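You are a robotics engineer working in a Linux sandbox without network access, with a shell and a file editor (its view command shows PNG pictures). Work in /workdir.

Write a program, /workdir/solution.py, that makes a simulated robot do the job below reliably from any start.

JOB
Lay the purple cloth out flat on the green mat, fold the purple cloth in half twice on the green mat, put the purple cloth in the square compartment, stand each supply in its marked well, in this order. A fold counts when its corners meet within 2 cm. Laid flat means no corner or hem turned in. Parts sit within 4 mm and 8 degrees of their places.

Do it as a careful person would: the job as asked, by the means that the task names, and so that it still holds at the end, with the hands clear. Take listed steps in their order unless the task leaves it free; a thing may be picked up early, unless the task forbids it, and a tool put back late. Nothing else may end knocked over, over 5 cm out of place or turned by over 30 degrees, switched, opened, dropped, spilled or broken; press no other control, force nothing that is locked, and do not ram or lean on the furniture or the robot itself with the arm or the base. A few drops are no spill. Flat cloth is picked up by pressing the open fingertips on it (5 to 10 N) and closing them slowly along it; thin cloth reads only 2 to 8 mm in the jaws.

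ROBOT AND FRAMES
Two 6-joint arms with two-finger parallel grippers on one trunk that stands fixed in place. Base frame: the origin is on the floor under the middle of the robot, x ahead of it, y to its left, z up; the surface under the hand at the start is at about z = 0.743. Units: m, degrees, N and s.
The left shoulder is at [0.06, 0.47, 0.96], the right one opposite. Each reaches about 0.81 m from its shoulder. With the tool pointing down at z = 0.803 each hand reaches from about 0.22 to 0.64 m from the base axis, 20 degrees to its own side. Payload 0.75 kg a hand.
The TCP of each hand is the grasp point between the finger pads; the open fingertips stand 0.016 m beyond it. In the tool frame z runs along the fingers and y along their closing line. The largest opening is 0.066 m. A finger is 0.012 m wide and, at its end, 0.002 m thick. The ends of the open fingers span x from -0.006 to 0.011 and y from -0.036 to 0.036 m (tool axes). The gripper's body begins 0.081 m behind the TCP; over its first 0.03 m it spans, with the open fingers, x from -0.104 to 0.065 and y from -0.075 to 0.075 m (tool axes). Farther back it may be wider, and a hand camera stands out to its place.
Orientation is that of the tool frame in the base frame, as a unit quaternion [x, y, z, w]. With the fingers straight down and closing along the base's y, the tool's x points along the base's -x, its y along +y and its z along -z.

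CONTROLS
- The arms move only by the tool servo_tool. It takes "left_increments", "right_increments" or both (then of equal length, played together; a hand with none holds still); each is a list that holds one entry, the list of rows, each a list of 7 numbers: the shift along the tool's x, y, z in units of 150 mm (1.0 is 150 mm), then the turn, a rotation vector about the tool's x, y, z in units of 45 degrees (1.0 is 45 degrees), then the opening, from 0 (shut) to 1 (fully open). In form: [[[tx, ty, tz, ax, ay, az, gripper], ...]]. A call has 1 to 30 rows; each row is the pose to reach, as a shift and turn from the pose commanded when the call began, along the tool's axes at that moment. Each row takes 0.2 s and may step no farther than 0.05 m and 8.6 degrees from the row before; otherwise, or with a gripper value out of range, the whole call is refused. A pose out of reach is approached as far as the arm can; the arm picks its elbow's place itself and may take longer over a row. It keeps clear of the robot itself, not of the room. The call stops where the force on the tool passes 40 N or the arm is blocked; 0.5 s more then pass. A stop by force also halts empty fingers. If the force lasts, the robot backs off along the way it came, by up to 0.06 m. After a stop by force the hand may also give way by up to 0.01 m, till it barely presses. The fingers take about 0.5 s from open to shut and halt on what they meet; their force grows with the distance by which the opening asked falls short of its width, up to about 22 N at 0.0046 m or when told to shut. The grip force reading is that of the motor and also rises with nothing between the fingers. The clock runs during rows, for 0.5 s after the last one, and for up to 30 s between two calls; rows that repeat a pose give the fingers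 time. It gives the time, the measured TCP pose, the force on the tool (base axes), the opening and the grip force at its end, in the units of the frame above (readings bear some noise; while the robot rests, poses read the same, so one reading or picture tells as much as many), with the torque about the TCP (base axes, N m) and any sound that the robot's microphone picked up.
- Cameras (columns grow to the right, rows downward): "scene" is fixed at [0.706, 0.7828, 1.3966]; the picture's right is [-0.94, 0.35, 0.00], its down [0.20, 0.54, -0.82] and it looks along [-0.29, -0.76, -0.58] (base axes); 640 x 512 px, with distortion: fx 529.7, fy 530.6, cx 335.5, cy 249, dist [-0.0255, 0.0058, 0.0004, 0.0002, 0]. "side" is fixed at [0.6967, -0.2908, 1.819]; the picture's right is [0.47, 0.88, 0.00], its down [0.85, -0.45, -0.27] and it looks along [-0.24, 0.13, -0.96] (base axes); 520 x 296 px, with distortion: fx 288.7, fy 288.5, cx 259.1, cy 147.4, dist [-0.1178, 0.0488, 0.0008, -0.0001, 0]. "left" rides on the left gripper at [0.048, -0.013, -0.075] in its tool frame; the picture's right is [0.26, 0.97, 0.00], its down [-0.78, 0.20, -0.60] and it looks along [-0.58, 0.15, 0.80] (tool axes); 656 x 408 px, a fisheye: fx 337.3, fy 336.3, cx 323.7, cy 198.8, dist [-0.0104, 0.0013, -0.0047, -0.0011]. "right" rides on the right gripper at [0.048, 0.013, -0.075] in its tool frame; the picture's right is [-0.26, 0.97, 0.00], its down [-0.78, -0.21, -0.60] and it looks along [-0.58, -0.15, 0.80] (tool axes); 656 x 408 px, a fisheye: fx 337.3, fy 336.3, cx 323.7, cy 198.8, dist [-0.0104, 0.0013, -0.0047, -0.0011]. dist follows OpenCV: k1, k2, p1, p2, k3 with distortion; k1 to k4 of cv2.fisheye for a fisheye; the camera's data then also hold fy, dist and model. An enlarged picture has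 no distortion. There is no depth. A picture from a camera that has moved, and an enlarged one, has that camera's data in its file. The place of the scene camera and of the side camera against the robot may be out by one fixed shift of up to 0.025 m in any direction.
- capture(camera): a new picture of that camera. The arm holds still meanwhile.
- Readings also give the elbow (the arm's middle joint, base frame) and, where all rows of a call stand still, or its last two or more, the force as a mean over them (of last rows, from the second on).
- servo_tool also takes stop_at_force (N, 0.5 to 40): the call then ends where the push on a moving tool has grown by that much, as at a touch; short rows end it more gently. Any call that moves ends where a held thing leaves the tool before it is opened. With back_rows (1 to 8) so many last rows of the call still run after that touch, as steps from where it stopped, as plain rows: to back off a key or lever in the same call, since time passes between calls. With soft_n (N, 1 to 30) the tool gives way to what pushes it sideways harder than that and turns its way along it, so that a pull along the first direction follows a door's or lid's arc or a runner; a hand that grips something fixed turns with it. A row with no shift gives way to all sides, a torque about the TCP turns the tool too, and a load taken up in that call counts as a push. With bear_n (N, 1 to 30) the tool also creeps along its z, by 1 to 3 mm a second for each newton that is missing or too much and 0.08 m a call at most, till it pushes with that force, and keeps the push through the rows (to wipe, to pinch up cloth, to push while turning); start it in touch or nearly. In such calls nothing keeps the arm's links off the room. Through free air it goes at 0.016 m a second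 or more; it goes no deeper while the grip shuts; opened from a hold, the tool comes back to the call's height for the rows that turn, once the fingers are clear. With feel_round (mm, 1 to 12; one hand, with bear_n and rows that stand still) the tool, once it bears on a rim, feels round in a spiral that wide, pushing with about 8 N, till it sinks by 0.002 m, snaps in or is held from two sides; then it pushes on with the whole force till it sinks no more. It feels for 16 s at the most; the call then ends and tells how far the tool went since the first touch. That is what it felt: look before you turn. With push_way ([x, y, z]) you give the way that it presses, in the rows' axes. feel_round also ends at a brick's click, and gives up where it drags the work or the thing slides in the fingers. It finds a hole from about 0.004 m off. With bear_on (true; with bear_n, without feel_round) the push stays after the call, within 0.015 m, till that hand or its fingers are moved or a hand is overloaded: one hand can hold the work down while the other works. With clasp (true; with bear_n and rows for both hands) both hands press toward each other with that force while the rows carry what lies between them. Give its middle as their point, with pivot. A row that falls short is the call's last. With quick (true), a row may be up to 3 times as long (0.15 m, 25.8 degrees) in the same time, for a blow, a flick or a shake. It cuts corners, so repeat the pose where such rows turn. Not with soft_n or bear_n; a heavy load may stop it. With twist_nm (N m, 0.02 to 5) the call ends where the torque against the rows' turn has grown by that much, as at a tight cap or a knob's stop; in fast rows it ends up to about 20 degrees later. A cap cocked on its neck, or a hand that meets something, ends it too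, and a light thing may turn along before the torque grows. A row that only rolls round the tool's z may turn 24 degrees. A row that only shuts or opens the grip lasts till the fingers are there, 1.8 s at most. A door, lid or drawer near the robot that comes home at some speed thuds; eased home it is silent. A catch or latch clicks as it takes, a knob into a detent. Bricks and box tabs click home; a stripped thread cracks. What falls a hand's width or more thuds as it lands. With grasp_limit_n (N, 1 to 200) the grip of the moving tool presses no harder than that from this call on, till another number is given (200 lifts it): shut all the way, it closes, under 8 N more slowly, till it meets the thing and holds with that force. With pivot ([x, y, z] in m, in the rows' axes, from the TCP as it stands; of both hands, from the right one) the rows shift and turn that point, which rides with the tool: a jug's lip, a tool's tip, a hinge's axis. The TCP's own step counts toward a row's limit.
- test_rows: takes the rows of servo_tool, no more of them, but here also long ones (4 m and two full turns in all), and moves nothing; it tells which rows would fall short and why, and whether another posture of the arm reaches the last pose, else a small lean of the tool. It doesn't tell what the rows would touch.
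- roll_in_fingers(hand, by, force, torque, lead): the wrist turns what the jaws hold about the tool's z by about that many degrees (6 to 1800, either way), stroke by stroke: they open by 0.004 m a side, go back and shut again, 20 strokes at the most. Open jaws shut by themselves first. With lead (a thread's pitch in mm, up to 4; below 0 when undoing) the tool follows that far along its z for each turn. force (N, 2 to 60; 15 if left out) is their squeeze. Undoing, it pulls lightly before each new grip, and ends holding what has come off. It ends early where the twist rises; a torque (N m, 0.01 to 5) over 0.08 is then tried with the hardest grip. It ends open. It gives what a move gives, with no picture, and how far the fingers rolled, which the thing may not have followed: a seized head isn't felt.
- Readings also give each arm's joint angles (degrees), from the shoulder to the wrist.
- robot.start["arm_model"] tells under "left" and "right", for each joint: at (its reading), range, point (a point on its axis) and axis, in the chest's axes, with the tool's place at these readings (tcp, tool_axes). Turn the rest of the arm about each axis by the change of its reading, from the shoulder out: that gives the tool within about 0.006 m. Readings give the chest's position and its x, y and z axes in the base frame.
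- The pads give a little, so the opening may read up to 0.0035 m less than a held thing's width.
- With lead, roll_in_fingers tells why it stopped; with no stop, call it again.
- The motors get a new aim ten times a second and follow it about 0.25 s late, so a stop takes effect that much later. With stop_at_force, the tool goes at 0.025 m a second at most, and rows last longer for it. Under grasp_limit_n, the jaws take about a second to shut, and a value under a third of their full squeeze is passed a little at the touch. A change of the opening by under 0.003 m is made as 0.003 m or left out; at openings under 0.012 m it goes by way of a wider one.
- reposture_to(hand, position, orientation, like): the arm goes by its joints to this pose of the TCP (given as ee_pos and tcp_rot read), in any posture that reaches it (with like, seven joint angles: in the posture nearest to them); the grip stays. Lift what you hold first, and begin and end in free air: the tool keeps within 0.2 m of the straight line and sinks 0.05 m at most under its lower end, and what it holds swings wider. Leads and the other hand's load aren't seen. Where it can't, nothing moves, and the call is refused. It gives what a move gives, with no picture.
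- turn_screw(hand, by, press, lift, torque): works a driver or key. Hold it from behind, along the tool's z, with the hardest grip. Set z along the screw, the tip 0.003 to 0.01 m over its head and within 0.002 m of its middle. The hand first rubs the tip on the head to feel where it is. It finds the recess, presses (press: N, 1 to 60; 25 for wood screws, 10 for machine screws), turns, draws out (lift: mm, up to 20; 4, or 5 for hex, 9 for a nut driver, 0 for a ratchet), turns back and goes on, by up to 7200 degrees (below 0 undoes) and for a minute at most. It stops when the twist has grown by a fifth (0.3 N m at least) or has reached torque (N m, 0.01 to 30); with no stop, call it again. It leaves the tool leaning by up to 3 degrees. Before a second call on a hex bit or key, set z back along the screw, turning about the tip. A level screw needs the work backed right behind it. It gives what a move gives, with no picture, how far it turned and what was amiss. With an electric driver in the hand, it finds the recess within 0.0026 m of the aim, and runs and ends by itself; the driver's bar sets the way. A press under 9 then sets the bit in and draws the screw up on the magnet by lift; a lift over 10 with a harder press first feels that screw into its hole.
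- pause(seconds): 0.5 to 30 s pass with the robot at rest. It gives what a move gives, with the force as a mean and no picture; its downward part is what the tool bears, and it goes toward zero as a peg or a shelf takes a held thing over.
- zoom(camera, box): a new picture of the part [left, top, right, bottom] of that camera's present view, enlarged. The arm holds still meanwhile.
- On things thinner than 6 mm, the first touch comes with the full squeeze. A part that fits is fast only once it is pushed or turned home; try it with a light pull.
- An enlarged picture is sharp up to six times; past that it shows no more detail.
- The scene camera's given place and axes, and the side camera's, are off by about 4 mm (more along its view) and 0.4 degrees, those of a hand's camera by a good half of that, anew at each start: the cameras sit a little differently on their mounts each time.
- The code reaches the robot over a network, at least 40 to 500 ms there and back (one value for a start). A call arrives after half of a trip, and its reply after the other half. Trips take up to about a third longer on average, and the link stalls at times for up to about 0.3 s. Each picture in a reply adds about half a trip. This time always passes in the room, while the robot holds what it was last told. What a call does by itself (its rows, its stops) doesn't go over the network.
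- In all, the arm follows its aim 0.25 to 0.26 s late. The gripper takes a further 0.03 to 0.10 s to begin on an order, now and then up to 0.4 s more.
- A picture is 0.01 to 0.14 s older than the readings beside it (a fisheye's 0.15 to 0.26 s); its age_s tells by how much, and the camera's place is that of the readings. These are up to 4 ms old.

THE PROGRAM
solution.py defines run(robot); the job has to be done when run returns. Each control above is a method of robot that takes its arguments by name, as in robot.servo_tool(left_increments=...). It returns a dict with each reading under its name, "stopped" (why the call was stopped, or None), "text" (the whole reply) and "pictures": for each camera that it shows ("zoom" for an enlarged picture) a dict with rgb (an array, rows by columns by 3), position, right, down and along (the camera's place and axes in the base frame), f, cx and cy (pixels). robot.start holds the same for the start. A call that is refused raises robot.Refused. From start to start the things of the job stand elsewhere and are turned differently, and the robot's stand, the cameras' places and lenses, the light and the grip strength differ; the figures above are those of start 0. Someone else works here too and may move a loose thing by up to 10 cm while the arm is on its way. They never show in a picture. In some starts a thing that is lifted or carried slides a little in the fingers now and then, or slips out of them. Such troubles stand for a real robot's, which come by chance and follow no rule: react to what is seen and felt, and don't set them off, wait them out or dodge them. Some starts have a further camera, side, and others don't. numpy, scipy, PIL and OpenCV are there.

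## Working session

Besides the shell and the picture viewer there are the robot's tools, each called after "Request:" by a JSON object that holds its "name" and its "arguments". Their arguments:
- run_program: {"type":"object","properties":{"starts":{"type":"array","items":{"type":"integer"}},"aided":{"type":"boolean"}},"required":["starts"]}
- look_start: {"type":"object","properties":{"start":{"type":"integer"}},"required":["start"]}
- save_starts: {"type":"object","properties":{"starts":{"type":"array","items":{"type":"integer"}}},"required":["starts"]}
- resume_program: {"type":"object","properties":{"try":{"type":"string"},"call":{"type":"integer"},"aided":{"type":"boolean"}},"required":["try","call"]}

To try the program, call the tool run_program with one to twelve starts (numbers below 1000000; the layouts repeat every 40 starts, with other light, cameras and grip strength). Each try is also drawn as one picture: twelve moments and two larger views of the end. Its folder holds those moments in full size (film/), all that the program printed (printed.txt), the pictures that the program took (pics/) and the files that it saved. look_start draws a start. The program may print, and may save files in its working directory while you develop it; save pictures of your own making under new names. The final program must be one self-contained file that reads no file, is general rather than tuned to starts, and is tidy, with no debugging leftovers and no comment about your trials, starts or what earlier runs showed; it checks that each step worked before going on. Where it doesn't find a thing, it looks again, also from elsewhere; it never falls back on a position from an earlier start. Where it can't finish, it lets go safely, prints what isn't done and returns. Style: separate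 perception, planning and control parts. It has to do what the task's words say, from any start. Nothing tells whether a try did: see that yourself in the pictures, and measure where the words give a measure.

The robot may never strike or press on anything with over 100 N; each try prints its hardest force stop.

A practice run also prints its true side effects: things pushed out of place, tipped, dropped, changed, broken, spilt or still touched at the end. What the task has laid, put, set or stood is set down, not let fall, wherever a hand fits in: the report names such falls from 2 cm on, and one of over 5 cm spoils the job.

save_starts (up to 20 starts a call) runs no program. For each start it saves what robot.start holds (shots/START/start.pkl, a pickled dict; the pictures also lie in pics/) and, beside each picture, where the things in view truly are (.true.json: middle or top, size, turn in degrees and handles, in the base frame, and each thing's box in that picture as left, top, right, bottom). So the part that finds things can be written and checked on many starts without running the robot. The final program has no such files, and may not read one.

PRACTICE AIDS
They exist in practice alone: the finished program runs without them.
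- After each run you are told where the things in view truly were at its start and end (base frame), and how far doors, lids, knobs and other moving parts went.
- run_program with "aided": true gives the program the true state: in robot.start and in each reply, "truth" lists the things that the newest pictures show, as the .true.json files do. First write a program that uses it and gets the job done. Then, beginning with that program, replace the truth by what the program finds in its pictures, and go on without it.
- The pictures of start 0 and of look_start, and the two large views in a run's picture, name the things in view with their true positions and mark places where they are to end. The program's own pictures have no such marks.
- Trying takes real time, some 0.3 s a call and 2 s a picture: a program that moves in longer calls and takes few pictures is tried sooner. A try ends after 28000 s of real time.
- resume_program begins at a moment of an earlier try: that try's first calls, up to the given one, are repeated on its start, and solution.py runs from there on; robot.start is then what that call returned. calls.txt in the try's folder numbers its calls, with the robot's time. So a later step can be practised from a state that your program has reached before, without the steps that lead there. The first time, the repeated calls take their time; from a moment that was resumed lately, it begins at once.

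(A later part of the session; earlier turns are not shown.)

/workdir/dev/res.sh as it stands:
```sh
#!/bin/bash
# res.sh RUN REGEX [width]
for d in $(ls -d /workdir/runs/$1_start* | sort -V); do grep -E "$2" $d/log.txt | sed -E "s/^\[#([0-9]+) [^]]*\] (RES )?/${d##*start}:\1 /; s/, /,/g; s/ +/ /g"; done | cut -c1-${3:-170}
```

```bash
cd /workdir/dev; ./res.sh 057 "RES +(variant|released|shut2|hang2|seen|evened|top|dragged|SETBACK|box|nipped \[\('r', [0-9.]+, 3[01])" 150
```

```text
361:0 variant 42 -18.0
365:0 variant 32 -14.0
367:0 variant 22 -18.0
367:53 SETBACK an arm met an obstacle ['unfold','pick_up','nip_edge','stroke','work','send','rows_played']
367:118 nipped [('r',2.3,30,0)]
367:197 released [[1,-1,2,1],[-2,-6,10,1]]
367:212 shut2 [3.6,3.0] z [11,1] along [-139,-139,153,139] lat [87,87,69,76] up [-3,-5,-5,5]
367:215 hang2 [3.3,3.0] z [181,183] along [-17,11,5,17] lat [80,69,51,73] up [-142,-141,-171,-141]
367:221 seen 1000 [27,12] 0.89 [177,166,169,190] [[26,2,7,4],[11,3,2,7]]
367:222 evened 37 [[4,9,7],[3,5,1],[-17,-19,3],[9,6,1]]
367:234 SETBACK the corners of the second fold do not meet ['fold_twice','check_corners']
403:0 variant 42 -14.0
403:128 released [[0,9,10,1],[-2,4,3,1]]
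403:140 shut2 [4.2,3.4] z [19,2] along [-137,-151,138,140] lat [77,74,80,82] up [-1,-10,-10,-8]
403:143 hang2 [4.2,3.4] z [202,193] along [-31,5,12,19] lat [74,61,82,87] up [-131,-168,-137,-138]
403:151 seen 1000 [23,20] 0.96 [189,157,164,195] [[30,3,3,6],[11,3,2,15]]
403:152 evened 45 [[3,-1,15],[-22,-18,1],[8,7,8],[11,12,4]]
403:166 SETBACK the corners of the second fold do not meet ['fold_twice','check_corners']
405:0 variant 32 -18.0
405:145 released [[3,14,16,2],[9,9,2,2]]
405:145 SETBACK the corners of the first fold do not meet ['fold_twice']
405:249 released [[-12,-16,6,1],[7,-17,17,5]]
405:261 shut2 [4.2,3.2] z [8,2] along [-142,-128,154,126] lat [86,72,71,70] up [0,-4,-1,14]
405:264 hang2 [4.2,3.1] z [181,180] along [-19,1,5,28] lat [85,66,53,63] up [-141,-134,-172,-128]
406:0 variant 22 -14.0
406:135 released [[-1,-4,3,1],[2,-1,17,1]]
406:146 shut2 [4.1,3.2] z [6,2] along [-142,-140,145,140] lat [86,84,76,76] up [-1,-3,-3,16]
406:149 hang2 [4.1,3.2] z [182,176] along [-10,2,-1,46] lat [94,86,80,75] up [-136,-137,-145,-124]
406:155 seen 5 [3,2] 0.97 [176,168,170,170] [[7,7,4,3],[4,3,2,2]]
406:156 evened 21 [[-1,6,5],[1,3,4],[-7,-12,5],[7,3,1]]
406:169 top 17
406:177 nipped [('r',7.5,31,0)]
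406:179 dragged 21 [[8,6,9],[1,3,8],[-6,-10,14],[-3,2,3]]
406:185 box -1
406:185 seen 29 [21,0] 0.96 [173,166,163,174] [[2,1,6,11],[2,2,3,4]]
406:186 evened 25 [[12,6,10],[-1,2,8],[-7,-10,14],[-5,1,3]]
408:0 variant 42 -14.0
408:135 released [[-1,6,11,1],[-1,-3,14,1]]
408:154 shut2 [3.8,4.8] z [12,1] along [-140,-153,141,136] lat [77,73,79,81] up [4,-6,-6,7]
408:159 hang2 [3.8,4.3] z [213,215] along [-19,-9,6,18] lat [67,39,71,75] up [-144,-174,-150,-141]
408:167 seen 1000 [31,11] 0.97 [182,161,163,198] [[31,3,4,4],[16,3,2,12]]
408:168 evened 52 [[4,3,12],[-23,-24,1],[6,8,6],[13,13,3]]
408:180 SETBACK the corners of the second fold do not meet ['fold_twice','check_corners']
410:0 variant 22 -18.0
410:109 nipped [('r',3.6,30,0)]
410:149 nipped [('r',0.0,30,0)]
410:249 released [[-1,6,7,1],[-2,5,9,6]]
411:0 variant 22 -14.0
411:120 released [[-2,6,3,1],[2,6,5,6]]
411:132 shut2 [9.0,3.4] z [8,2] along [-143,-151,146,149] lat [77,75,74,73] up [-2,-4,0,1]
411:135 hang2 [8.7,3.4] z [186,174] along [-22,-38,30,14] lat [82,22,20,80] up [-133,-179,-175,-145]
411:141 seen 1000 [19,-1] 0.98 [211,192,162,187] [[22,35,1,6],[25,16,3,3]]
411:142 evened 105 [[26,47,3],[-29,-38,-10],[-20,-46,-17],[23,38,5]]
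411:153 SETBACK the corners of the second fold do not meet ['fold_twice','check_corners']
411:231 released [[-16,11,1,3],[2,5,11,1]]
411:245 shut2 [9.0,3.1] z [19,2] along [-130,-144,150,153] lat [91,75,62,58] up [-10,-8,-10,2]
411:248 hang2 [9.0,3.1] z [182,188] along [8,2,21,39] lat [64,-1,33,52] up [-150,-183,-166,-150]
411:256 seen 1000 [4,0] 0.98 [208,212,169,168] [[8,50,5,9],[36,28,3,4]]
411:257 evened 101 [[20,46,1],[-23,-45,-3],[-10,-21,0],[14,20,1]]
413:0 variant 32 -18.0
413:134 released [[-1,2,4,1],[2,4,4,1]]
413:147 shut2 [3.6,4.3] z [11,2] along [-141,-152,140,143] lat [80,74,82,81] up [-2,-6,-6,-3]
413:150 hang2 [3.6,4.3] z [187,183] along [-20,2,-5,18] lat [76,64,79,83] up [-143,-164,-137,-141]
413:156 seen 20 [11,4] 0.97 [172,165,167,178] [[11,4,6,3],[3,3,2,3]]
413:157 evened 30 [[-3,-1,9],[-16,-9,1],[9,4,8],[10,6,1]]
413:182 top 17
413:192 nipped [('r',2.6,31,0)]
413:194 dragged 22 [[8,4,11],[-12,-5,4],[8,3,9],[-4,0,3]]
413:200 box -8
413:200 seen 25 [19,2] 0.98 [174,164,159,176] [[6,8,4,11],[3,4,2,2]]
413:201 evened 22 [[6,3,10],[-11,-7,3],[7,4,8],[-2,0,3]]
417:0 variant 42 -18.0
417:268 released [[-1,-8,7,6],[1,-5,3,1]]
417:281 shut2 [4.5,3.5] z [16,2] along [-140,-135,152,141] lat [87,86,70,74] up [-3,-4,-8,-7]
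417:284 hang2 [4.5,3.5] z [196,185] along [-8,-6,2,3] lat [94,87,80,76] up [-134,-132,-151,-131]
419:0 variant 32 -14.0
419:113 released [[1,7,10,1],[-2,4,2,1]]
419:126 shut2 [4.1,3.3] z [11,2] along [-137,-152,139,140] lat [87,84,83,86] up [4,-5,-5,-4]
419:129 hang2 [4.1,3.3] z [183,185] along [-10,7,9,28] lat [84,61,75,76] up [-143,-178,-147,-145]
419:135 seen 1000 [30,2] 0.96 [187,178,168,196] [[26,13,5,2],[7,12,3,13]]
419:136 evened 39 [[5,15,4],[-25,-10,1],[6,-5,1],[13,1,1]]
419:150 SETBACK the corners of the second fold do not meet ['fold_twice','check_corners']
```

```bash
cd /workdir/dev; wc -l src/*; cat src/75_cloth_moves.py
```

```text
   147 src/10_geometry.py
   252 src/20_view.py
   161 src/30_cloth_view.py
   231 src/35_supply_view.py
   168 src/40_arm.py
   351 src/50_cloth_plan.py
   106 src/55_supply_plan.py
   269 src/60_rig.py
    60 src/70_calibrate.py
   315 src/75_cloth_moves.py
   228 src/77_cloth_steps.py
   271 src/80_supply_moves.py
    23 src/90_main.py
  2582 total
# ======================================================================================
# Control: handling the cloth
# ======================================================================================

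PRESS_FORCE = 10.0
PIN_FORCE = 18.0
GATHERED_GAP = {1: 0.008, 4: 0.012}
TAUT_FORCE = 3.5
LEVEL_TOLERANCE = 0.00025
PINCH_OPENING = {1: 0.046, 2: 0.065}
PINCH_FORCE = {1: 8.0, 2: 12.0}
RIDGE_OPENING = 0.032
RIDGE_LIFT = 0.005


def survey(rig, centre, half=MAT_HALF + 0.04, hands=HANDS, z=MAT_Z + 0.002):
    """The cloth's silhouette round a place; without the overhead camera the hands' cameras help out."""
    views = [rig.look_at(camera, at_height(box_corners(centre, half), MAT_Z)) for camera in rig.fixed]
    if "side" not in rig.fixed:
        aside = 0.16 + 0.10 * (len(hands) - 1)
        rig.go({h: [rig.arms[h].reaching(centre + [-0.03, aside * SIDE[h], 0.36], -90 * SIDE[h])] for h in hands},
               opening=FULL_OPENING, rest=True)
        views += [rig.look(h) for h in hands]
    shape = Silhouette(views, centre, np.maximum(half, 0.32), z)
    if not shape.found:
        raise Setback("the purple cloth was not found")
    return shape


def travel(rig, holds, **options):
    """Pass through a list of holds in free air."""
    holds = [reachable(rig.arms, hold) for hold in holds]
    rig.go({h: [hold[h] for hold in holds] for h in holds[0]}, **options)


def touch(rig, hold, force):
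    """Come to rest just above the poses, then press both fingertips of each hand on the table."""
    rig.settle(reachable(rig.arms, moved(hold, UP * 0.012)), 0.002, 2)
    rig.follow({h: [shifted(t, UP * 0.004), nudge(rig.give(h, 0.7 * force), t[:3, 3]) @ t] for h, t in hold.items()})
    for _ in range(6):
        say("  step", [(round(float(rig.force(h)[2]), 1), round(float(rig.tips(h)[2, 1] - t[2, 1]) * 57.3, 1)) for h, t in hold.items()])  #D
        twists = {}
        for h, tips in hold.items():
            lack, slope = force - rig.force(h)[2], tips[2, 1] - rig.tips(h)[2, 1]
            twist = rig.give(h, 0.0 if -7 < lack < 1.5 else np.clip(0.8 * lack, -5, 7))
            if twist.any() or abs(slope) * rig.opening[h] > LEVEL_TOLERANCE:
                twists[h] = [twist + np.append(np.zeros(3), np.cross(tips[:3, 1], UP) * slope)]
        if not twists:
            break
        rig.work(twists)
    say("  force", err(rig, hold), [rig.force(h).round(1) for h in hold], "level", [round(float(rig.tips(h)[2, 1]) * 57.3, 1) for h in hold])  #D


def stroke(rig, courses, widths):
    """Move the jaws through the widths while the pressing hands go through the matching poses."""
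    rig.work({h: [twist_between(poses[0], t) for t in poses[1:]] for h, poses in courses.items()}, widths[1:])


def nip_edge(rig, nips, shape):
    """Check the cloth's edge from close by and nip it; gives the hold, or None if the cloth is no longer there."""
    bite, layers = max((nip.bite, nip.layers) for nip in nips.values())
    widths = np.linspace(bite + 0.008, GATHERED_GAP[layers], 7)
    hover = {h: astride(nip, widths[0], nip.step) for h, nip in nips.items()}
    travel(rig, [moved(hover, UP * 0.09), moved(hover, UP * 0.035)], opening=widths[0], rest=True)
    aimed = {}
    for h, nip in nips.items():
        view = rig.look(h)
        if not shape.agrees_with(view, nip.tips[:3, 3]):
            say("RES DISAGREE", h)  #D
            return None
        offset = edge_offset(view, nip.tips[:3, 3] + UP * 0.002 * nip.layers, nip.way)
        say("  edge", h, offset and mm(offset))  #D
        aimed[h] = nip._replace(tips=shifted(nip.tips, nip.way * np.clip(offset or 0.0, -0.015, 0.015 / nip.layers ** 3)))
    courses = {h: [astride(nip, w, nip.step) for w in widths] for h, nip in aimed.items()}
    touch(rig, {h: poses[0] for h, poses in courses.items()}, PIN_FORCE if layers > 1 else PRESS_FORCE)
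    heights = {h: rig.place(h)[2] for h in nips}
    stroke(rig, courses, widths)
    if layers > 1:
        rig.grip(nips, [0.0, 0.0])
    else:
        shifts = {h: nip.way * 0.003 + UP * min(heights[h] + 0.001 - rig.place(h)[2], 0.0) for h, nip in nips.items()}
        rig.work({h: [np.pad(shift, (0, 3)) - rig.give(h, PRESS_FORCE * ease) for ease in (0.3, 0.5, 0.5, 0.7)]
                  for h, shift in shifts.items()}, [widths[-1], 0.0])
    return closed(aimed)


def release(rig, hold, outward, room=0.034):
    """Open the jaws with the inner fingers nearly still, then rise outward, which tips the flaps over."""
    rig.grip(hold, 0.009)
    course = ((0.15, 0.0), (0.3, 0.0), (0.44, 0.001), (0.62, 0.005), (0.82, 0.014), (1.0, 0.045))
    holds = [reachable(rig.arms, {h: shifted(t, outward[h] * room * out - t[:3, 2] * up) for h, t in hold.items()})
             for out, up in course]
    rig.follow({h: [step[h] for step in holds] for h in hold}, np.linspace(0.009, room, 4)[1:])


def let_go(rig, hold, outward, opening=0.026):
    """Open the jaws while moving on just above the table, so that the flaps in them are laid outward."""
    holds = [reachable(rig.arms, moved(hold, outward * d)) for d in (0.004, 0.008, 0.013, 0.022, 0.036)]
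    rig.follow({h: [step[h] for step in holds] for h in hold}, np.array([0.3, 0.6, 1.0]) * opening)


def put_back(rig, hold, nips):
    """Give up a hold where it was taken."""
    back = {h: shifted(t, UP * 0.007 - nips[h].way * 0.004) for h, t in hold.items()}
    travel(rig, [back], pace=0.02)
    release(rig, back, {h: -nips[h].way for h in hold})


def pick_up(rig, nips, shape, least_gap=EMPTY_GAP):
    """A hold with cloth in every hand, which is lifted a little; or else None, with the hands parked."""
    hold = nips and nip_edge(rig, nips, shape)
    if not hold:
        park(rig)
        return None
    travel(rig, [moved(hold, UP * 0.04)], opening=0.0, pace=0.014)
    nipped(rig, nips)  #D
    if all(rig.gap(h) > least_gap for h in hold):
        return hold
    put_back(rig, hold, nips)
    park(rig)
    return None


def sweep(rig, spots, beyond=0.012):
    """Pin the cloth inside each spot with one fingertip and stroke it flat with the other."""
    for nips in sweep_turns(rig.arms, spots):
        widths = np.linspace(0.003, min(max(nip.bite for nip in nips.values()) + beyond, 0.064), 8)
        rises = np.minimum(widths / 20, 0.001)
        courses = {h: [shifted(astride(nip, w, -rise), UP * rise / 2) for w, rise in zip(widths, rises)]
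                   for h, nip in nips.items()}
        first, last = ({h: poses[k] for h, poses in courses.items()} for k in (0, -1))
        travel(rig, [moved(first, UP * 0.08), moved(first, UP * 0.012)], opening=widths[0], rest=True)
        touch(rig, first, 7.0)
        stroke(rig, courses, widths)
        park(rig, list(nips))


def tension(rig):
    line = unit(rig.place("left") - rig.place("right"))
    return line @ (rig.force("right") - rig.force("left")) / 2


def stretch(rig, hold, widest=0.36):
    """Draw the hands apart until the cloth between them is just taut; gives the width gained."""
    extra = 0.0
    while tension(rig) < TAUT_FORCE and length(line_of(hold)) + extra < widest and holding(rig, hold):
        extra += 0.016
        travel(rig, [widened(hold, extra)])
    say("RES  taut", round(length(line_of(hold)) + extra, 3), round(tension(rig), 1), [rig.gap(h) for h in hold])  #D
    return min(extra - np.clip(0.002 * (tension(rig) - 1.5), 0.0, 0.02), widest - length(line_of(hold)))


def trail(rig, hand, mat):
    """Let the cloth hang from one hand, then draw it along the mat so that its lowest corner trails."""
    arm, side = rig.arms[hand], SIDE[hand]
    near, far = max(mat[0] - 0.17, 0.27), min(mat[0] + 0.19, 0.63)
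    places = [at_height(rig.place(hand), max(rig.place(hand)[2] - MAT_Z, 0.10)), at_height(mat, 0.46),
              [near, mat[1] - 0.02 - 0.17 * side, 0.48], [near + 0.05, mat[1] + 0.02 * side, 0.32],
              [far - 0.02, mat[1] + 0.17 * side, 0.035], [far, mat[1] + 0.18 * side, 0.008]]
    poses = [arm.reaching(np.add(place, UP * MAT_Z), -50 * side) for place in places]
    rig.go({hand: poses})
    let_go(rig, {hand: poses[-1]}, heading(35 * side))
    park(rig)


def tug_free(rig, hand, mat):
    """Draw held cloth that has caught on the mat low over the mat's edge, then trail it back."""
    beyond = [PLATFORM_FRONT + 0.03 if mat[0] > 0.45 else 0.74, mat[1] + 0.15 * SIDE[hand], MAT_Z + 0.04]
    travel(rig, [{hand: rig.arms[hand].reaching(np.array(beyond))}], pace=0.015)
    trail(rig, hand, mat)


def spread(rig, hold, yaws, mat, aside, outward):
    """Let the cloth hang taut between the hands and draw it down on the mat, toward the robot or outward."""
    drop, way = CLOTH_SIDE - FLAP, heading(0.0 if outward else 180.0)
    last = work_centre(mat) + way * (CLOTH_SIDE / 2 - FLAP) + [0.0, aside, 0.006]
    places = way_over_edge(last, drop, mat) if outward else way_down(last, way, drop, min(drop + 0.11, FARTHEST_HANG - last[0]))
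    start, first = middle_of(hold) + UP * 0.08, places[0] + UP * 0.015
    extra = max(0.23 - length(line_of(hold)), 0.0)
    rise = [widened(squared_up(rig.arms, hold, yaws, start + share * (first - start) + UP * lift, share), share * extra)
            for share, lift in ((0.5, 0.12), (1.0, 0.0))]
    travel(rig, [moved(hold, UP * 0.08)] + rise)
    taut = widened(rise[-1], stretch(rig, rise[-1]))
    travel(rig, [moved(taut, place - first) for place in places])
    let_go(rig, moved(taut, last - first), way)
    park(rig)


def iron(rig, shape, centre):
    """Press on two corners with shut fingers and drag the open cloth to a place, which also smooths it."""
    corners, inset = shape.quadrangle(), 0.02
    away = -1.0 if shape.centre[0] > centre[0] - 0.002 else 1.0
    starts = {}
    for h, (own, opposite, other) in zip(HANDS, ((0, 3, 1), (1, 2, 0)) if away < 0 else ((3, 0, 2), (2, 1, 3))):
        inward = unit(corners[opposite] - corners[own])
        edge = shape.entry(corners[own] + inset * unit(corners[other] - corners[own]), inward)
        starts[h] = at_height(edge + 0.012 * inward, MAT_Z)
    x = np.mean([start[0] for start in starts.values()])
    x += away * max(away * (centre[0] - x) + CLOTH_SIDE / 2 - 0.01, 0.018)
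    width = max(length(starts["left"] - starts["right"]) + 0.002, CLOTH_SIDE - 2 * inset + 0.008)
    shifts = {h: np.array([x, centre[1] + SIDE[h] * width / 2, MAT_Z]) - starts[h] for h in HANDS}
    hold = {}
    for h, arm in rig.arms.items():
        for back in np.arange(0.0, 0.2, 0.005):
            place = starts[h] + shifts[h] + [-away * back, 0.0, 0.0]
            tips = arm.reaching(place, None if away > 0 else -10 * SIDE[h])
            hold[h] = shifted(tips, -shifts[h])
            if length(tips[:3, 3] - place) < 0.001:
                break
    hold = reachable(rig.arms, hold)
    travel(rig, [moved(hold, UP * 0.08), moved(hold, UP * 0.012)], opening=0.0, rest=True)
    touch(rig, hold, 5.0)
    rig.push({h: np.outer(np.linspace(0, 1, 7)[1:], shifts[h]) for h in HANDS})
    park(rig)


def shove(rig, ways, distance):
    """Move the pressing hands along their ways until together they have gone so far."""
    starts = {h: rig.place(h) for h in ways}
    for _ in range(4):
        missing = distance - sum((rig.place(h) - starts[h]) @ way for h, way in ways.items())
        say("  shove", mm(missing))  #D
        if missing < 0.001:
            break
        rig.push({h: np.outer([0.5, 1.0], way * (missing / len(ways) + 0.001)) for h, way in ways.items()})


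def square_up(rig, shape):
    """Press on the ends of the open cloth's shorter diagonal with shut fingers, and draw it out to its true length."""
    short, long = sorted(shape.quadrangle()[[[0, 2], [3, 1]]], key=lambda ends: length(ends[0] - ends[1]))
    line, gain = at_height(unit(short[0] - short[1]), 0.0), (length(long[0] - long[1]) - length(short[0] - short[1])) / 2
    hold = reachable(rig.arms, {h: rig.arms[h].reaching(at_height(end, MAT_Z) - SIDE[h] * line * 0.035)
                                for h, end in zip(HANDS, short)})
    travel(rig, [moved(hold, UP * 0.08), moved(hold, UP * 0.012)], opening=0.0, rest=True)
    touch(rig, hold, 5.0)
    shove(rig, {h: SIDE[h] * line for h in HANDS}, gain + 0.001)
    park(rig)


def slide(rig, shape, goal, swing):
    """Press on the cloth's middle with the right hand's open fingers and slide it to a place, turning it."""
    course = sliding_course(rig.arms["right"], at_height(shape.centre, MAT_Z + 0.002), at_height(goal, MAT_Z + 0.002), swing)
    hold = {"right": course[0]}
    travel(rig, [moved(hold, UP * 0.08), moved(hold, UP * 0.04)], opening=0.06, rest=True)
    if shape.agrees_with(rig.look("right"), course[0][:3, 3], 0.12):
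        touch(rig, hold, 8.0)
        sink = rig.lead("right", course[0])
        rig.follow({"right": [nudge(sink, tips[:3, 3]) @ tips for tips in course[1:]]})
        say("RES slid", round(swing), rig.force("right").round(), mm(rig.place("right") - at_height(goal, MAT_Z)), round(float(rig.tips("right")[2, 1]) * 57.3, 1))  #D
    park(rig, ["right"])


def pinch(rig, hold, force):
    """Press the open fingertips on the cloth and close them along it, which raises a ridge between the jaws."""
    touch(rig, hold, force)
    rig.grip(hold, np.linspace(max(rig.opening[h] for h in hold), 0.010, 12)[1:])
    rig.work({h: [-rig.give(h, force * ease) for ease in (0.2, 0.4, 0.5, 0.6)] for h in hold}, 0.0)


def pinch_layers(rig, hold, force):
    """Pinch up the folded cloth. The left hand, by its open edges, presses only until a ridge has begun.

    So the lower layer is free to rise all the way inside the upper one.
    """
    touch(rig, hold, force)
    rig.grip(hold, np.linspace(rig.opening["left"], RIDGE_OPENING, 9)[1:])
    rig.settle({"left": shifted(rig.tips("left"), UP * RIDGE_LIFT)}, 0.002, 2)
    closing = list(np.linspace(RIDGE_OPENING, 0.0, 10)[1:])
    rig.push({h: np.zeros((len(closing) + 4, 3)) for h in hold}, {"left": [RIDGE_OPENING] * 3 + closing, "right": closing})


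def unpinch(rig, hold, force):
    """Smooth the ridge out again by opening the fingers on the cloth."""
    rig.work({h: [rig.give(h, force)] * 14 for h in hold}, np.linspace(0.0, 0.064, 14).clip(0.008))
    park(rig)


def hang_and_lay(rig, hold, flap, centre, mat, roll):
    """Lift the cloth by the ends of its new crease until the halves hang together, and draw it onto the mat.

    Gives the hold in which the hands end.
    """
    drop, swing = CLOTH_SIDE / 2 - flap + 0.006, wrap(90 - bearing(line_of(hold)))
    crease = centre + heading(0.0) * (CLOTH_SIDE / 4 - flap)
    travel(rig, [rolled(rig.arms, moved(hold, UP * height), 0.0) for height in (0.015, 0.03, 0.05, 0.18)], pace=0.03)
    hanging(rig, hold)  #D
    if not holding(rig, hold):
        raise Setback("the cloth slipped from the fingers")
    turning = [rolled(rig.arms, placed(hold, middle_of(hold) + UP * 0.18, part), 0.0)
               for part in np.linspace(0, swing, 2 + int(abs(swing) / 20))[1:]]
    course = [rolled(rig.arms, placed(hold, place, swing), roll) for place in way_over_edge(crease, drop, mat)]
    travel(rig, turning + course[:2], pace=0.03)
    travel(rig, course[2:], pace=0.02, rest=True)
    return course[-1]


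def leave_crease(rig, hold, steps):
    """Let go of a crease by steps of (opening, shift away from the robot, rise), and park the hands."""
    holds = [reachable(rig.arms, {h: shifted(t, [out, 0.0, up + width / 2 * abs(t[2, 1])]) for h, t in hold.items()})
             for width, out, up in steps]
    rig.follow({h: [step[h] for step in holds] for h in hold}, [width for width, _, _ in steps])
    park(rig)


def drag_into(rig, hold, compartment):
    """Draw the folded cloth by its crease over the compartment's wall and lay it on the floor."""
    tips, way = hold["right"], -compartment[:3, 1]
    wall, end = (compartment[:3, 3] + way * reach for reach in (-COMPARTMENT_HALF, COMPARTMENT_HALF - CREASE_BITE - 0.012))
    places = [at_height(wall - way * 0.03, RIM_Z + 0.018), at_height(wall + way * 0.03, RIM_Z + 0.018),
              end - way * 0.06 + UP * 0.016, end + UP * 0.008]
    holds = [{"right": pose(place, tips[:3, :3])} for place in places]
    travel(rig, holds, pace=0.02, rest=True)
    stacked(rig, "dragged", way)  #D
    release(rig, holds[-1], {"right": way}, 0.024)
    park(rig, ["right"])
```

```bash
cd /workdir/dev; cat src/77_cloth_steps.py src/90_main.py; cat build.sh
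```

```text
# ======================================================================================
# Control: the cloth's steps of the job
# ======================================================================================


def lift_heap(rig, shape, bite):
    """Nip the heap beside the mat at a far-reaching tip with the left hand; gives the hold or None."""
    shape = survey(rig, at_height(shape.centre, MAT_Z), 0.22, ["left"], MAT_Z)
    angles = shape.angles(0.02)
    tips = sorted(shape.tips(), key=lambda k: angles[k] / 2000 + 0.3 * shape.outline[k, 1] - length(shape.outline[k] - shape.centre))
    nips = next(filter(None, (single_nip(rig.arms, shape, k, bite, ["left"], TABLE_Z) for k in tips)), None)
    draw(shape, closed(nips or {}), "heap")  #D
    return pick_up(rig, nips, shape)


def lift_by_pinch(rig, hold, opening=PINCH_OPENING[1], force=PRESS_FORCE):
    """Pinch the cloth up inside its outline and lift it a little; gives the hold or None."""
    travel(rig, [moved(hold, UP * 0.11), moved(hold, UP * 0.04)], opening=opening, rest=True)
    pinch(rig, hold, force)
    travel(rig, [moved(hold, UP * 0.06)], pace=0.02)
    say("RES hauled", [rig.gap(h) for h in hold])  #D
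    if holding(rig, hold):
        return hold
    park(rig)
    return None


def bring_to_mat(rig, bench):
    """Find the cloth and, unless it lies on the mat, fetch it there."""
    for count in range(9):
        shape = survey(rig, bench.mat + [0.05, 0.0, 0.0], np.array([0.30, 0.56]))
        if is_on_mat(shape.centre, bench.mat, -0.03):
            return
        if shape.centre[1] > bench.mat[1] + MAT_HALF[1] and count % 4 < 3:
            hold = lift_heap(rig, shape, NIP_BITE + 0.008 * (count % 4))
        else:
            hold = lift_by_pinch(rig, hauling_hold(rig.arms, shape, bench))
        for hand in hold or ():
            rig.go({hand: [rig.arms[hand].reaching(at_height(shape.centre + [0.02, -0.05 * SIDE[hand]], MAT_Z + 0.44))]})
            trail(rig, hand, bench.mat)
    raise Setback("the cloth could not be brought onto the mat")


def smooth_out(rig, shape, mat, slack, held_corners):
    """Sweep and drag the open cloth in turn while that promises to get it flat; gives its last silhouette."""
    for count in range(4):
        draw(shape, {}, "smooth%d" % count, [s[0] for s in rough_spots(shape, () if count else held_corners)])  #D
        if count % 2 or (count and is_flat(shape, slack + 0.001)):
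            iron(rig, shape, work_centre(mat))
        else:
            sweep(rig, rough_spots(shape, () if count else held_corners))
        shape = survey(rig, mat)
        say("RES   smoothed", count, mm(shape.faults()), mm(shape.sides()), "open", SPY.truth["purple cloth"]["lies_open"], mm(SPY.truth["purple cloth"]["top_z"] - MAT_Z), mm(ordered()[:, 2] - MAT_Z), "shear", mm(shear_of(shape.quadrangle())), mm(shear_of(ordered()[:, :2])))  #D
        tucked = shape.faults()[0].max() > (0.0135 if count else 0.018) + slack or (count and shape.sides().min() < 0.305)
        if (is_flat(shape, slack + 0.001 * bool(count)) and is_on_mat(shape.quadrangle(), mat)) or tucked:
            break
    for _ in range(2):
        if is_flat(shape, slack + 0.001) and abs(shear_of(shape.quadrangle())) > 0.005:
            square_up(rig, shape)
            shape = survey(rig, mat)
            say("RES   shear", mm(shear_of(shape.quadrangle())), mm(shear_of(ordered()[:, :2])), mm(shape.faults()), mm(shape.sides()))  #D
    return shape


def unfold(rig, shape, bench, last, misses):
    """Pick the cloth up and lay it out anew, in another way after each two misses; gives the move made, or None."""
    plans = (plan for plan in unfolding_plans(rig.arms, shape, last, NIP_BITE + 0.008 * (misses % 2))
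             if all(is_on_mat(nip.tips[:3, 3], bench.mat) for nip in plan[1].values()))
    kind, nips, yaws, aside = next(itertools.islice(plans, misses // 2, None), ("trail", None, None, 0.0))
    draw(shape, closed(nips or {}), kind)  #D
    if nips:
        hold = pick_up(rig, {h: clear_of_border(nip, bench.mat) for h, nip in nips.items()}, shape)
    else:
        hold = lift_by_pinch(rig, hauling_hold(rig.arms, shape, bench))
    if not hold:
        return None
    move = Move(kind, shape.area, kind == "hem" and shape.area > 0.8 * CLOTH_SIDE ** 2)
    if yaws:
        spread(rig, hold, yaws, bench.mat, aside, move.outward)
    else:
        trail(rig, *hold, bench.mat)
    return move


def lay_flat(rig, bench):
    """Unfold and smooth the cloth on the mat until it is seen to lie flat; gives its silhouette."""
    last, misses, caught, mat = Move("trail", 0.0, False), 0, False, bench.mat
    bring_to_mat(rig, bench)
    for count in range(24):
        shape, slack = survey(rig, mat), 0.0005 * max(count - 8, 0)
        report("RES %d after %s%s: area %.2f" % (count, last.kind, "+" * int(last.outward), shape.area / CLOTH_SIDE ** 2))  #D
        try:
            hold = caught and lift_by_pinch(rig, hauling_hold(rig.arms, shape, bench))
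            if hold:
                tug_free(rig, *hold, mat)
                last, misses, caught = Move("trail", shape.area, False), 0, False
                continue
            if is_open(shape) and not misses:
                shape = smooth_out(rig, shape, mat, slack, (2, 3) if last.outward else (0, 1))
                if is_flat(shape, slack + 0.001) and is_on_mat(shape.quadrangle(), mat, 0.006):
                    draw(shape, {}, "flat"); note_flat(); checkpoint(rig, "flat")  #D
                    return shape
            move = unfold(rig, shape, bench, last, misses)
            last, misses = (move, 0) if move else (last, misses + 1)
        except Setback as why:
            caught = bool(rig.state["stopped"]) and any(holding(rig, [h]) for h in HANDS)
            recover(rig, mat, why)
            misses += 2
    raise Setback("the cloth could not be laid flat")


def aimed_hold(rig, shape, ends, insets, opening):
    """Hover over the ends of a crease to be and check them from close by; gives the hold, or None if they are gone."""
    hold = facing_hold(rig.arms, *ends, insets)
    if not hold:
        raise Setback("the cloth is out of reach")
    say("RES tilts", [round(tilt_of(t[:3, 2])) for t in hold.values()], mm(middle_of(hold)))  #D
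    travel(rig, [moved(hold, UP * 0.09), moved(hold, UP * 0.03)], opening=opening, rest=True)
    for h, end in zip(HANDS, ends):
        view, inward = rig.look(h), -SIDE[h] * unit(line_of(hold))
        if not shape.agrees_with(view, hold[h][:3, 3]):
            return None
        offset = edge_offset(view, at_height(end, MAT_Z + 0.001), inward)
        say("RES  edge", h, offset and mm(offset))  #D
        hold[h] = shifted(hold[h], inward * np.clip(offset or 0.0, -0.004, 0.006))
    return hold


def fold_in_half(rig, shape, mat, centre, fold):
    """Fold the open cloth across, or the folded one along the table's x, and lay it round `centre`."""
    opening, take = PINCH_OPENING[fold.layers], pinch_layers if fold.layers > 1 else pinch
    for attempt in range(3):
        hold = aimed_hold(rig, shape, crease_ends(shape, fold.layers), np.add(fold.insets, 0.002 * attempt), opening)
        if hold:
            take(rig, hold, PINCH_FORCE[fold.layers] + 2 * attempt)
            lags(rig, hold, " shut%d" % fold.layers); fold.layers > 1 and peek(rig, "s")  #D
            if holding(rig, hold):
                hold = hang_and_lay(rig, widened(hold, 0.0025), fold.ridge, centre + UP * 0.0065, mat, fold.roll)
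                return leave_crease(rig, hold, fold.leaving)
            unpinch(rig, hold, PRESS_FORCE)
            stacked(rig, "unpinched", heading(0.0))  #D
        else:
            park(rig)
        shape = survey(rig, mat)
    raise Setback("the cloth could not be pinched up for folding")


def check_corners(rig, shape, flat, mat, z, limit):
    """See that the corners of the twice folded cloth meet; else shake it out by the top one, to start over."""
    spread, (corners, top, match) = corner_spread(shape, flat), shape.top_corner(flat)
    say("RES seen", mm(min(spread, 1)), mm(unit(corners[[3, 1]] - corners[0]) @ (top - corners[0])), round(match, 2), mm(length(np.roll(corners, -1, 0) - corners)), mm(shape.faults())); stacked(rig, "evened", at_height(unit(corners[3] - corners[0]), 0.0)); closeup(rig, at_height(shape.centre, z), "even", 0.08); checkpoint(rig, "even")  #D
    if spread < limit:
        return
    if match > LEAST_MATCH:
        place = at_height(top + 0.04 * unit(shape.centre - top), z + 0.003)
        tips = rig.arms["right"].level_pose(place, rig.arms["right"].azimuth(place))
        if tips is not None and lift_by_pinch(rig, {"right": tips}, 0.04, 6.0):
            trail(rig, "right", mat)
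    raise Setback("the corners of the second fold do not meet")


def fold_twice(rig, flat, mat, slack):
    """Fold the flat cloth to a quarter with its last crease facing away from the robot; gives its silhouette."""
    centre = strip_centre(rig.arms, mat)
    fold_in_half(rig, flat, mat, centre, FIRST_FOLD)
    shape = survey(rig, mat)
    if is_folded(shape, 2, slack) and not facing_hold(rig.arms, *crease_ends(shape, 2), SECOND_FOLD.insets):
        slide(rig, shape, centre, wrap(-skew_of(shape.quadrangle()), 90.0))
        shape = survey(rig, mat)
    draw(shape, {}, "F1"); checkpoint(rig, "F1"); say("RES fold1", mm(shape.sides()), mm(shape.faults())); stacked(rig, "released", heading(0.0))  #D
    if not is_folded(shape, 2, slack):
        raise Setback("the corners of the first fold do not meet")
    fold_in_half(rig, shape, mat, np.array([max(0.37, mat[0] - 0.10), mat[1] - 0.09, MAT_Z]), SECOND_FOLD)
    shape = survey(rig, mat)
    draw(shape, {}, "F2")  #D
    check_corners(rig, shape, flat, mat, MAT_Z, CORNER_LIMIT + slack)
    return shape


def line_up(rig, shape, flat, mat, compartment):
    """Slide the folded cloth in front of the compartment, with its last crease facing it; gives its silhouette."""
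    goal = np.clip(carry(compartment, [0.0, 0.255, 0.0])[:2], mat[:2] - MAT_HALF + 0.1, mat[:2] + MAT_HALF - 0.1)
    facing = bearing(-compartment[:3, 1])
    for _ in range(6):
        swing = wrap(facing - skew_of(shape.top_corner(flat)[0]))
        say("RES left over", round(swing), mm(shape.centre - goal[:2]), mm(shape.sides())); draw(shape, {}, "slid")  #D
        if abs(swing) < 4 and (np.abs(shape.centre - goal) < [0.01, 0.025]).all():
            return shape
        slide(rig, shape, goal, np.clip(swing, -110.0, 110.0))
        shape = survey(rig, mat)
    raise Setback("the folded cloth could not be turned to the compartment")


def stow_cloth(rig, shape, flat, bench, slack):
    """Draw the folded cloth into the compartment by its last crease, and see that it lies there folded."""
    for _ in range(5):
        bench.case = survey_case(rig, bench.mat)
        compartment = bench.case @ pose(COMPARTMENT)
        shape = line_up(rig, shape, flat, bench.mat, compartment)
        stacked(rig, "slid", heading(-90.0)); say("RES top", mm(SPY.truth["purple cloth"]["top_z"] - MAT_Z))  #D
        near, far = at_height(shape.quadrangle()[1:3], MAT_Z)
        options = nip_options(rig.arms["right"], (near + far) / 2, np.cross(UP, unit(far - near)), CREASE_BITE, layers=4)
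        hold = pick_up(rig, options and {"right": options[0][1]}, shape, 0.0025)
        if hold:
            drag_into(rig, hold, compartment)
            floor = compartment[:3, 3]
            shape = survey(rig, floor, 0.16, ["right"], floor[2] + 0.004)
            overhang = np.abs(carry(np.linalg.inv(compartment), at_height(shape.outline, MAT_Z))[:, :2]).max() - COMPARTMENT_HALF
            draw(shape, {}, "box"); say("RES box", mm(overhang))  #D
            check_corners(rig, shape, flat, bench.mat, floor[2], CORNER_LIMIT + slack + 0.002)
            if overhang > 0.003:
                raise Setback("the cloth hangs over the compartment's wall")
            return
        sweep(rig, [((near + far) / 2 + UP * 0.003, np.cross(UP, unit(far - near)), CREASE_BITE + 0.02)], beyond=-0.008)
        shape = survey(rig, bench.mat)
    raise Setback("the folded cloth could not be picked up")


def put_cloth_away(rig, bench):
    """Lay the cloth flat, fold it and stow it; whatever goes wrong is mended by starting over."""
    for attempt in range(8):
        slack = 0.002 * max(attempt - 2, 0)
        try:
            flat = lay_flat(rig, bench)
            return stow_cloth(rig, fold_twice(rig, flat, bench.mat, slack), flat, bench, slack)
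        except Setback as why:
            recover(rig, bench.mat, why)
    raise Setback("the cloth is not folded and in its compartment")
# ======================================================================================
# The job
# ======================================================================================


def run(robot):
    rig, bench, cloth_stowed = Rig(robot), None, False
    try:
        park(rig)
        mat = locate_mat(rig)
        SPY.mat = mat  #D
        calibrate_arms(rig, mat)
        park(rig)
        checkpoint(rig, "cal"); say("RES cams", rig.fixed)  #D
        bench = Bench(mat, survey_case(rig, mat))
        put_cloth_away(rig, bench)
        cloth_stowed = True
        stow_supplies(rig, bench)
    except (Setback, robot.Refused) as why:
        with contextlib.suppress(Setback, robot.Refused):
            recover(rig, bench and bench.mat, why)
    undone = ["purple cloth"] * (not cloth_stowed) + [supply.name for supply in (bench.waiting if bench else SUPPLIES)]
    print("Not put away: " + ", ".join(undone) + "." if undone else "The cloth and all supplies are in their places.")
#!/bin/bash
# build.sh [experiment.py] : development build with harness;  build.sh final : plain program
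cd /workdir/dev
python3 - "$@" <<'P'
import sys,glob
s="\n\n\n".join(open(f).read().strip("\n") for f in sorted(glob.glob('src/*.py')))+"\n"
open('lib.py','w').write(s+"\ndef say(*a): print(*a)\ndef report(*a): pass\n")
if sys.argv[1:]==['final']:
    s="".join(l for l in s.splitlines(True) if not l.rstrip().endswith('#D'))
else:
    s+=open('harness.py').read()+"".join(open(f).read() for f in sys.argv[1:])
compile(s,'solution.py','exec'); open('../solution.py','w').write(s)
P
```

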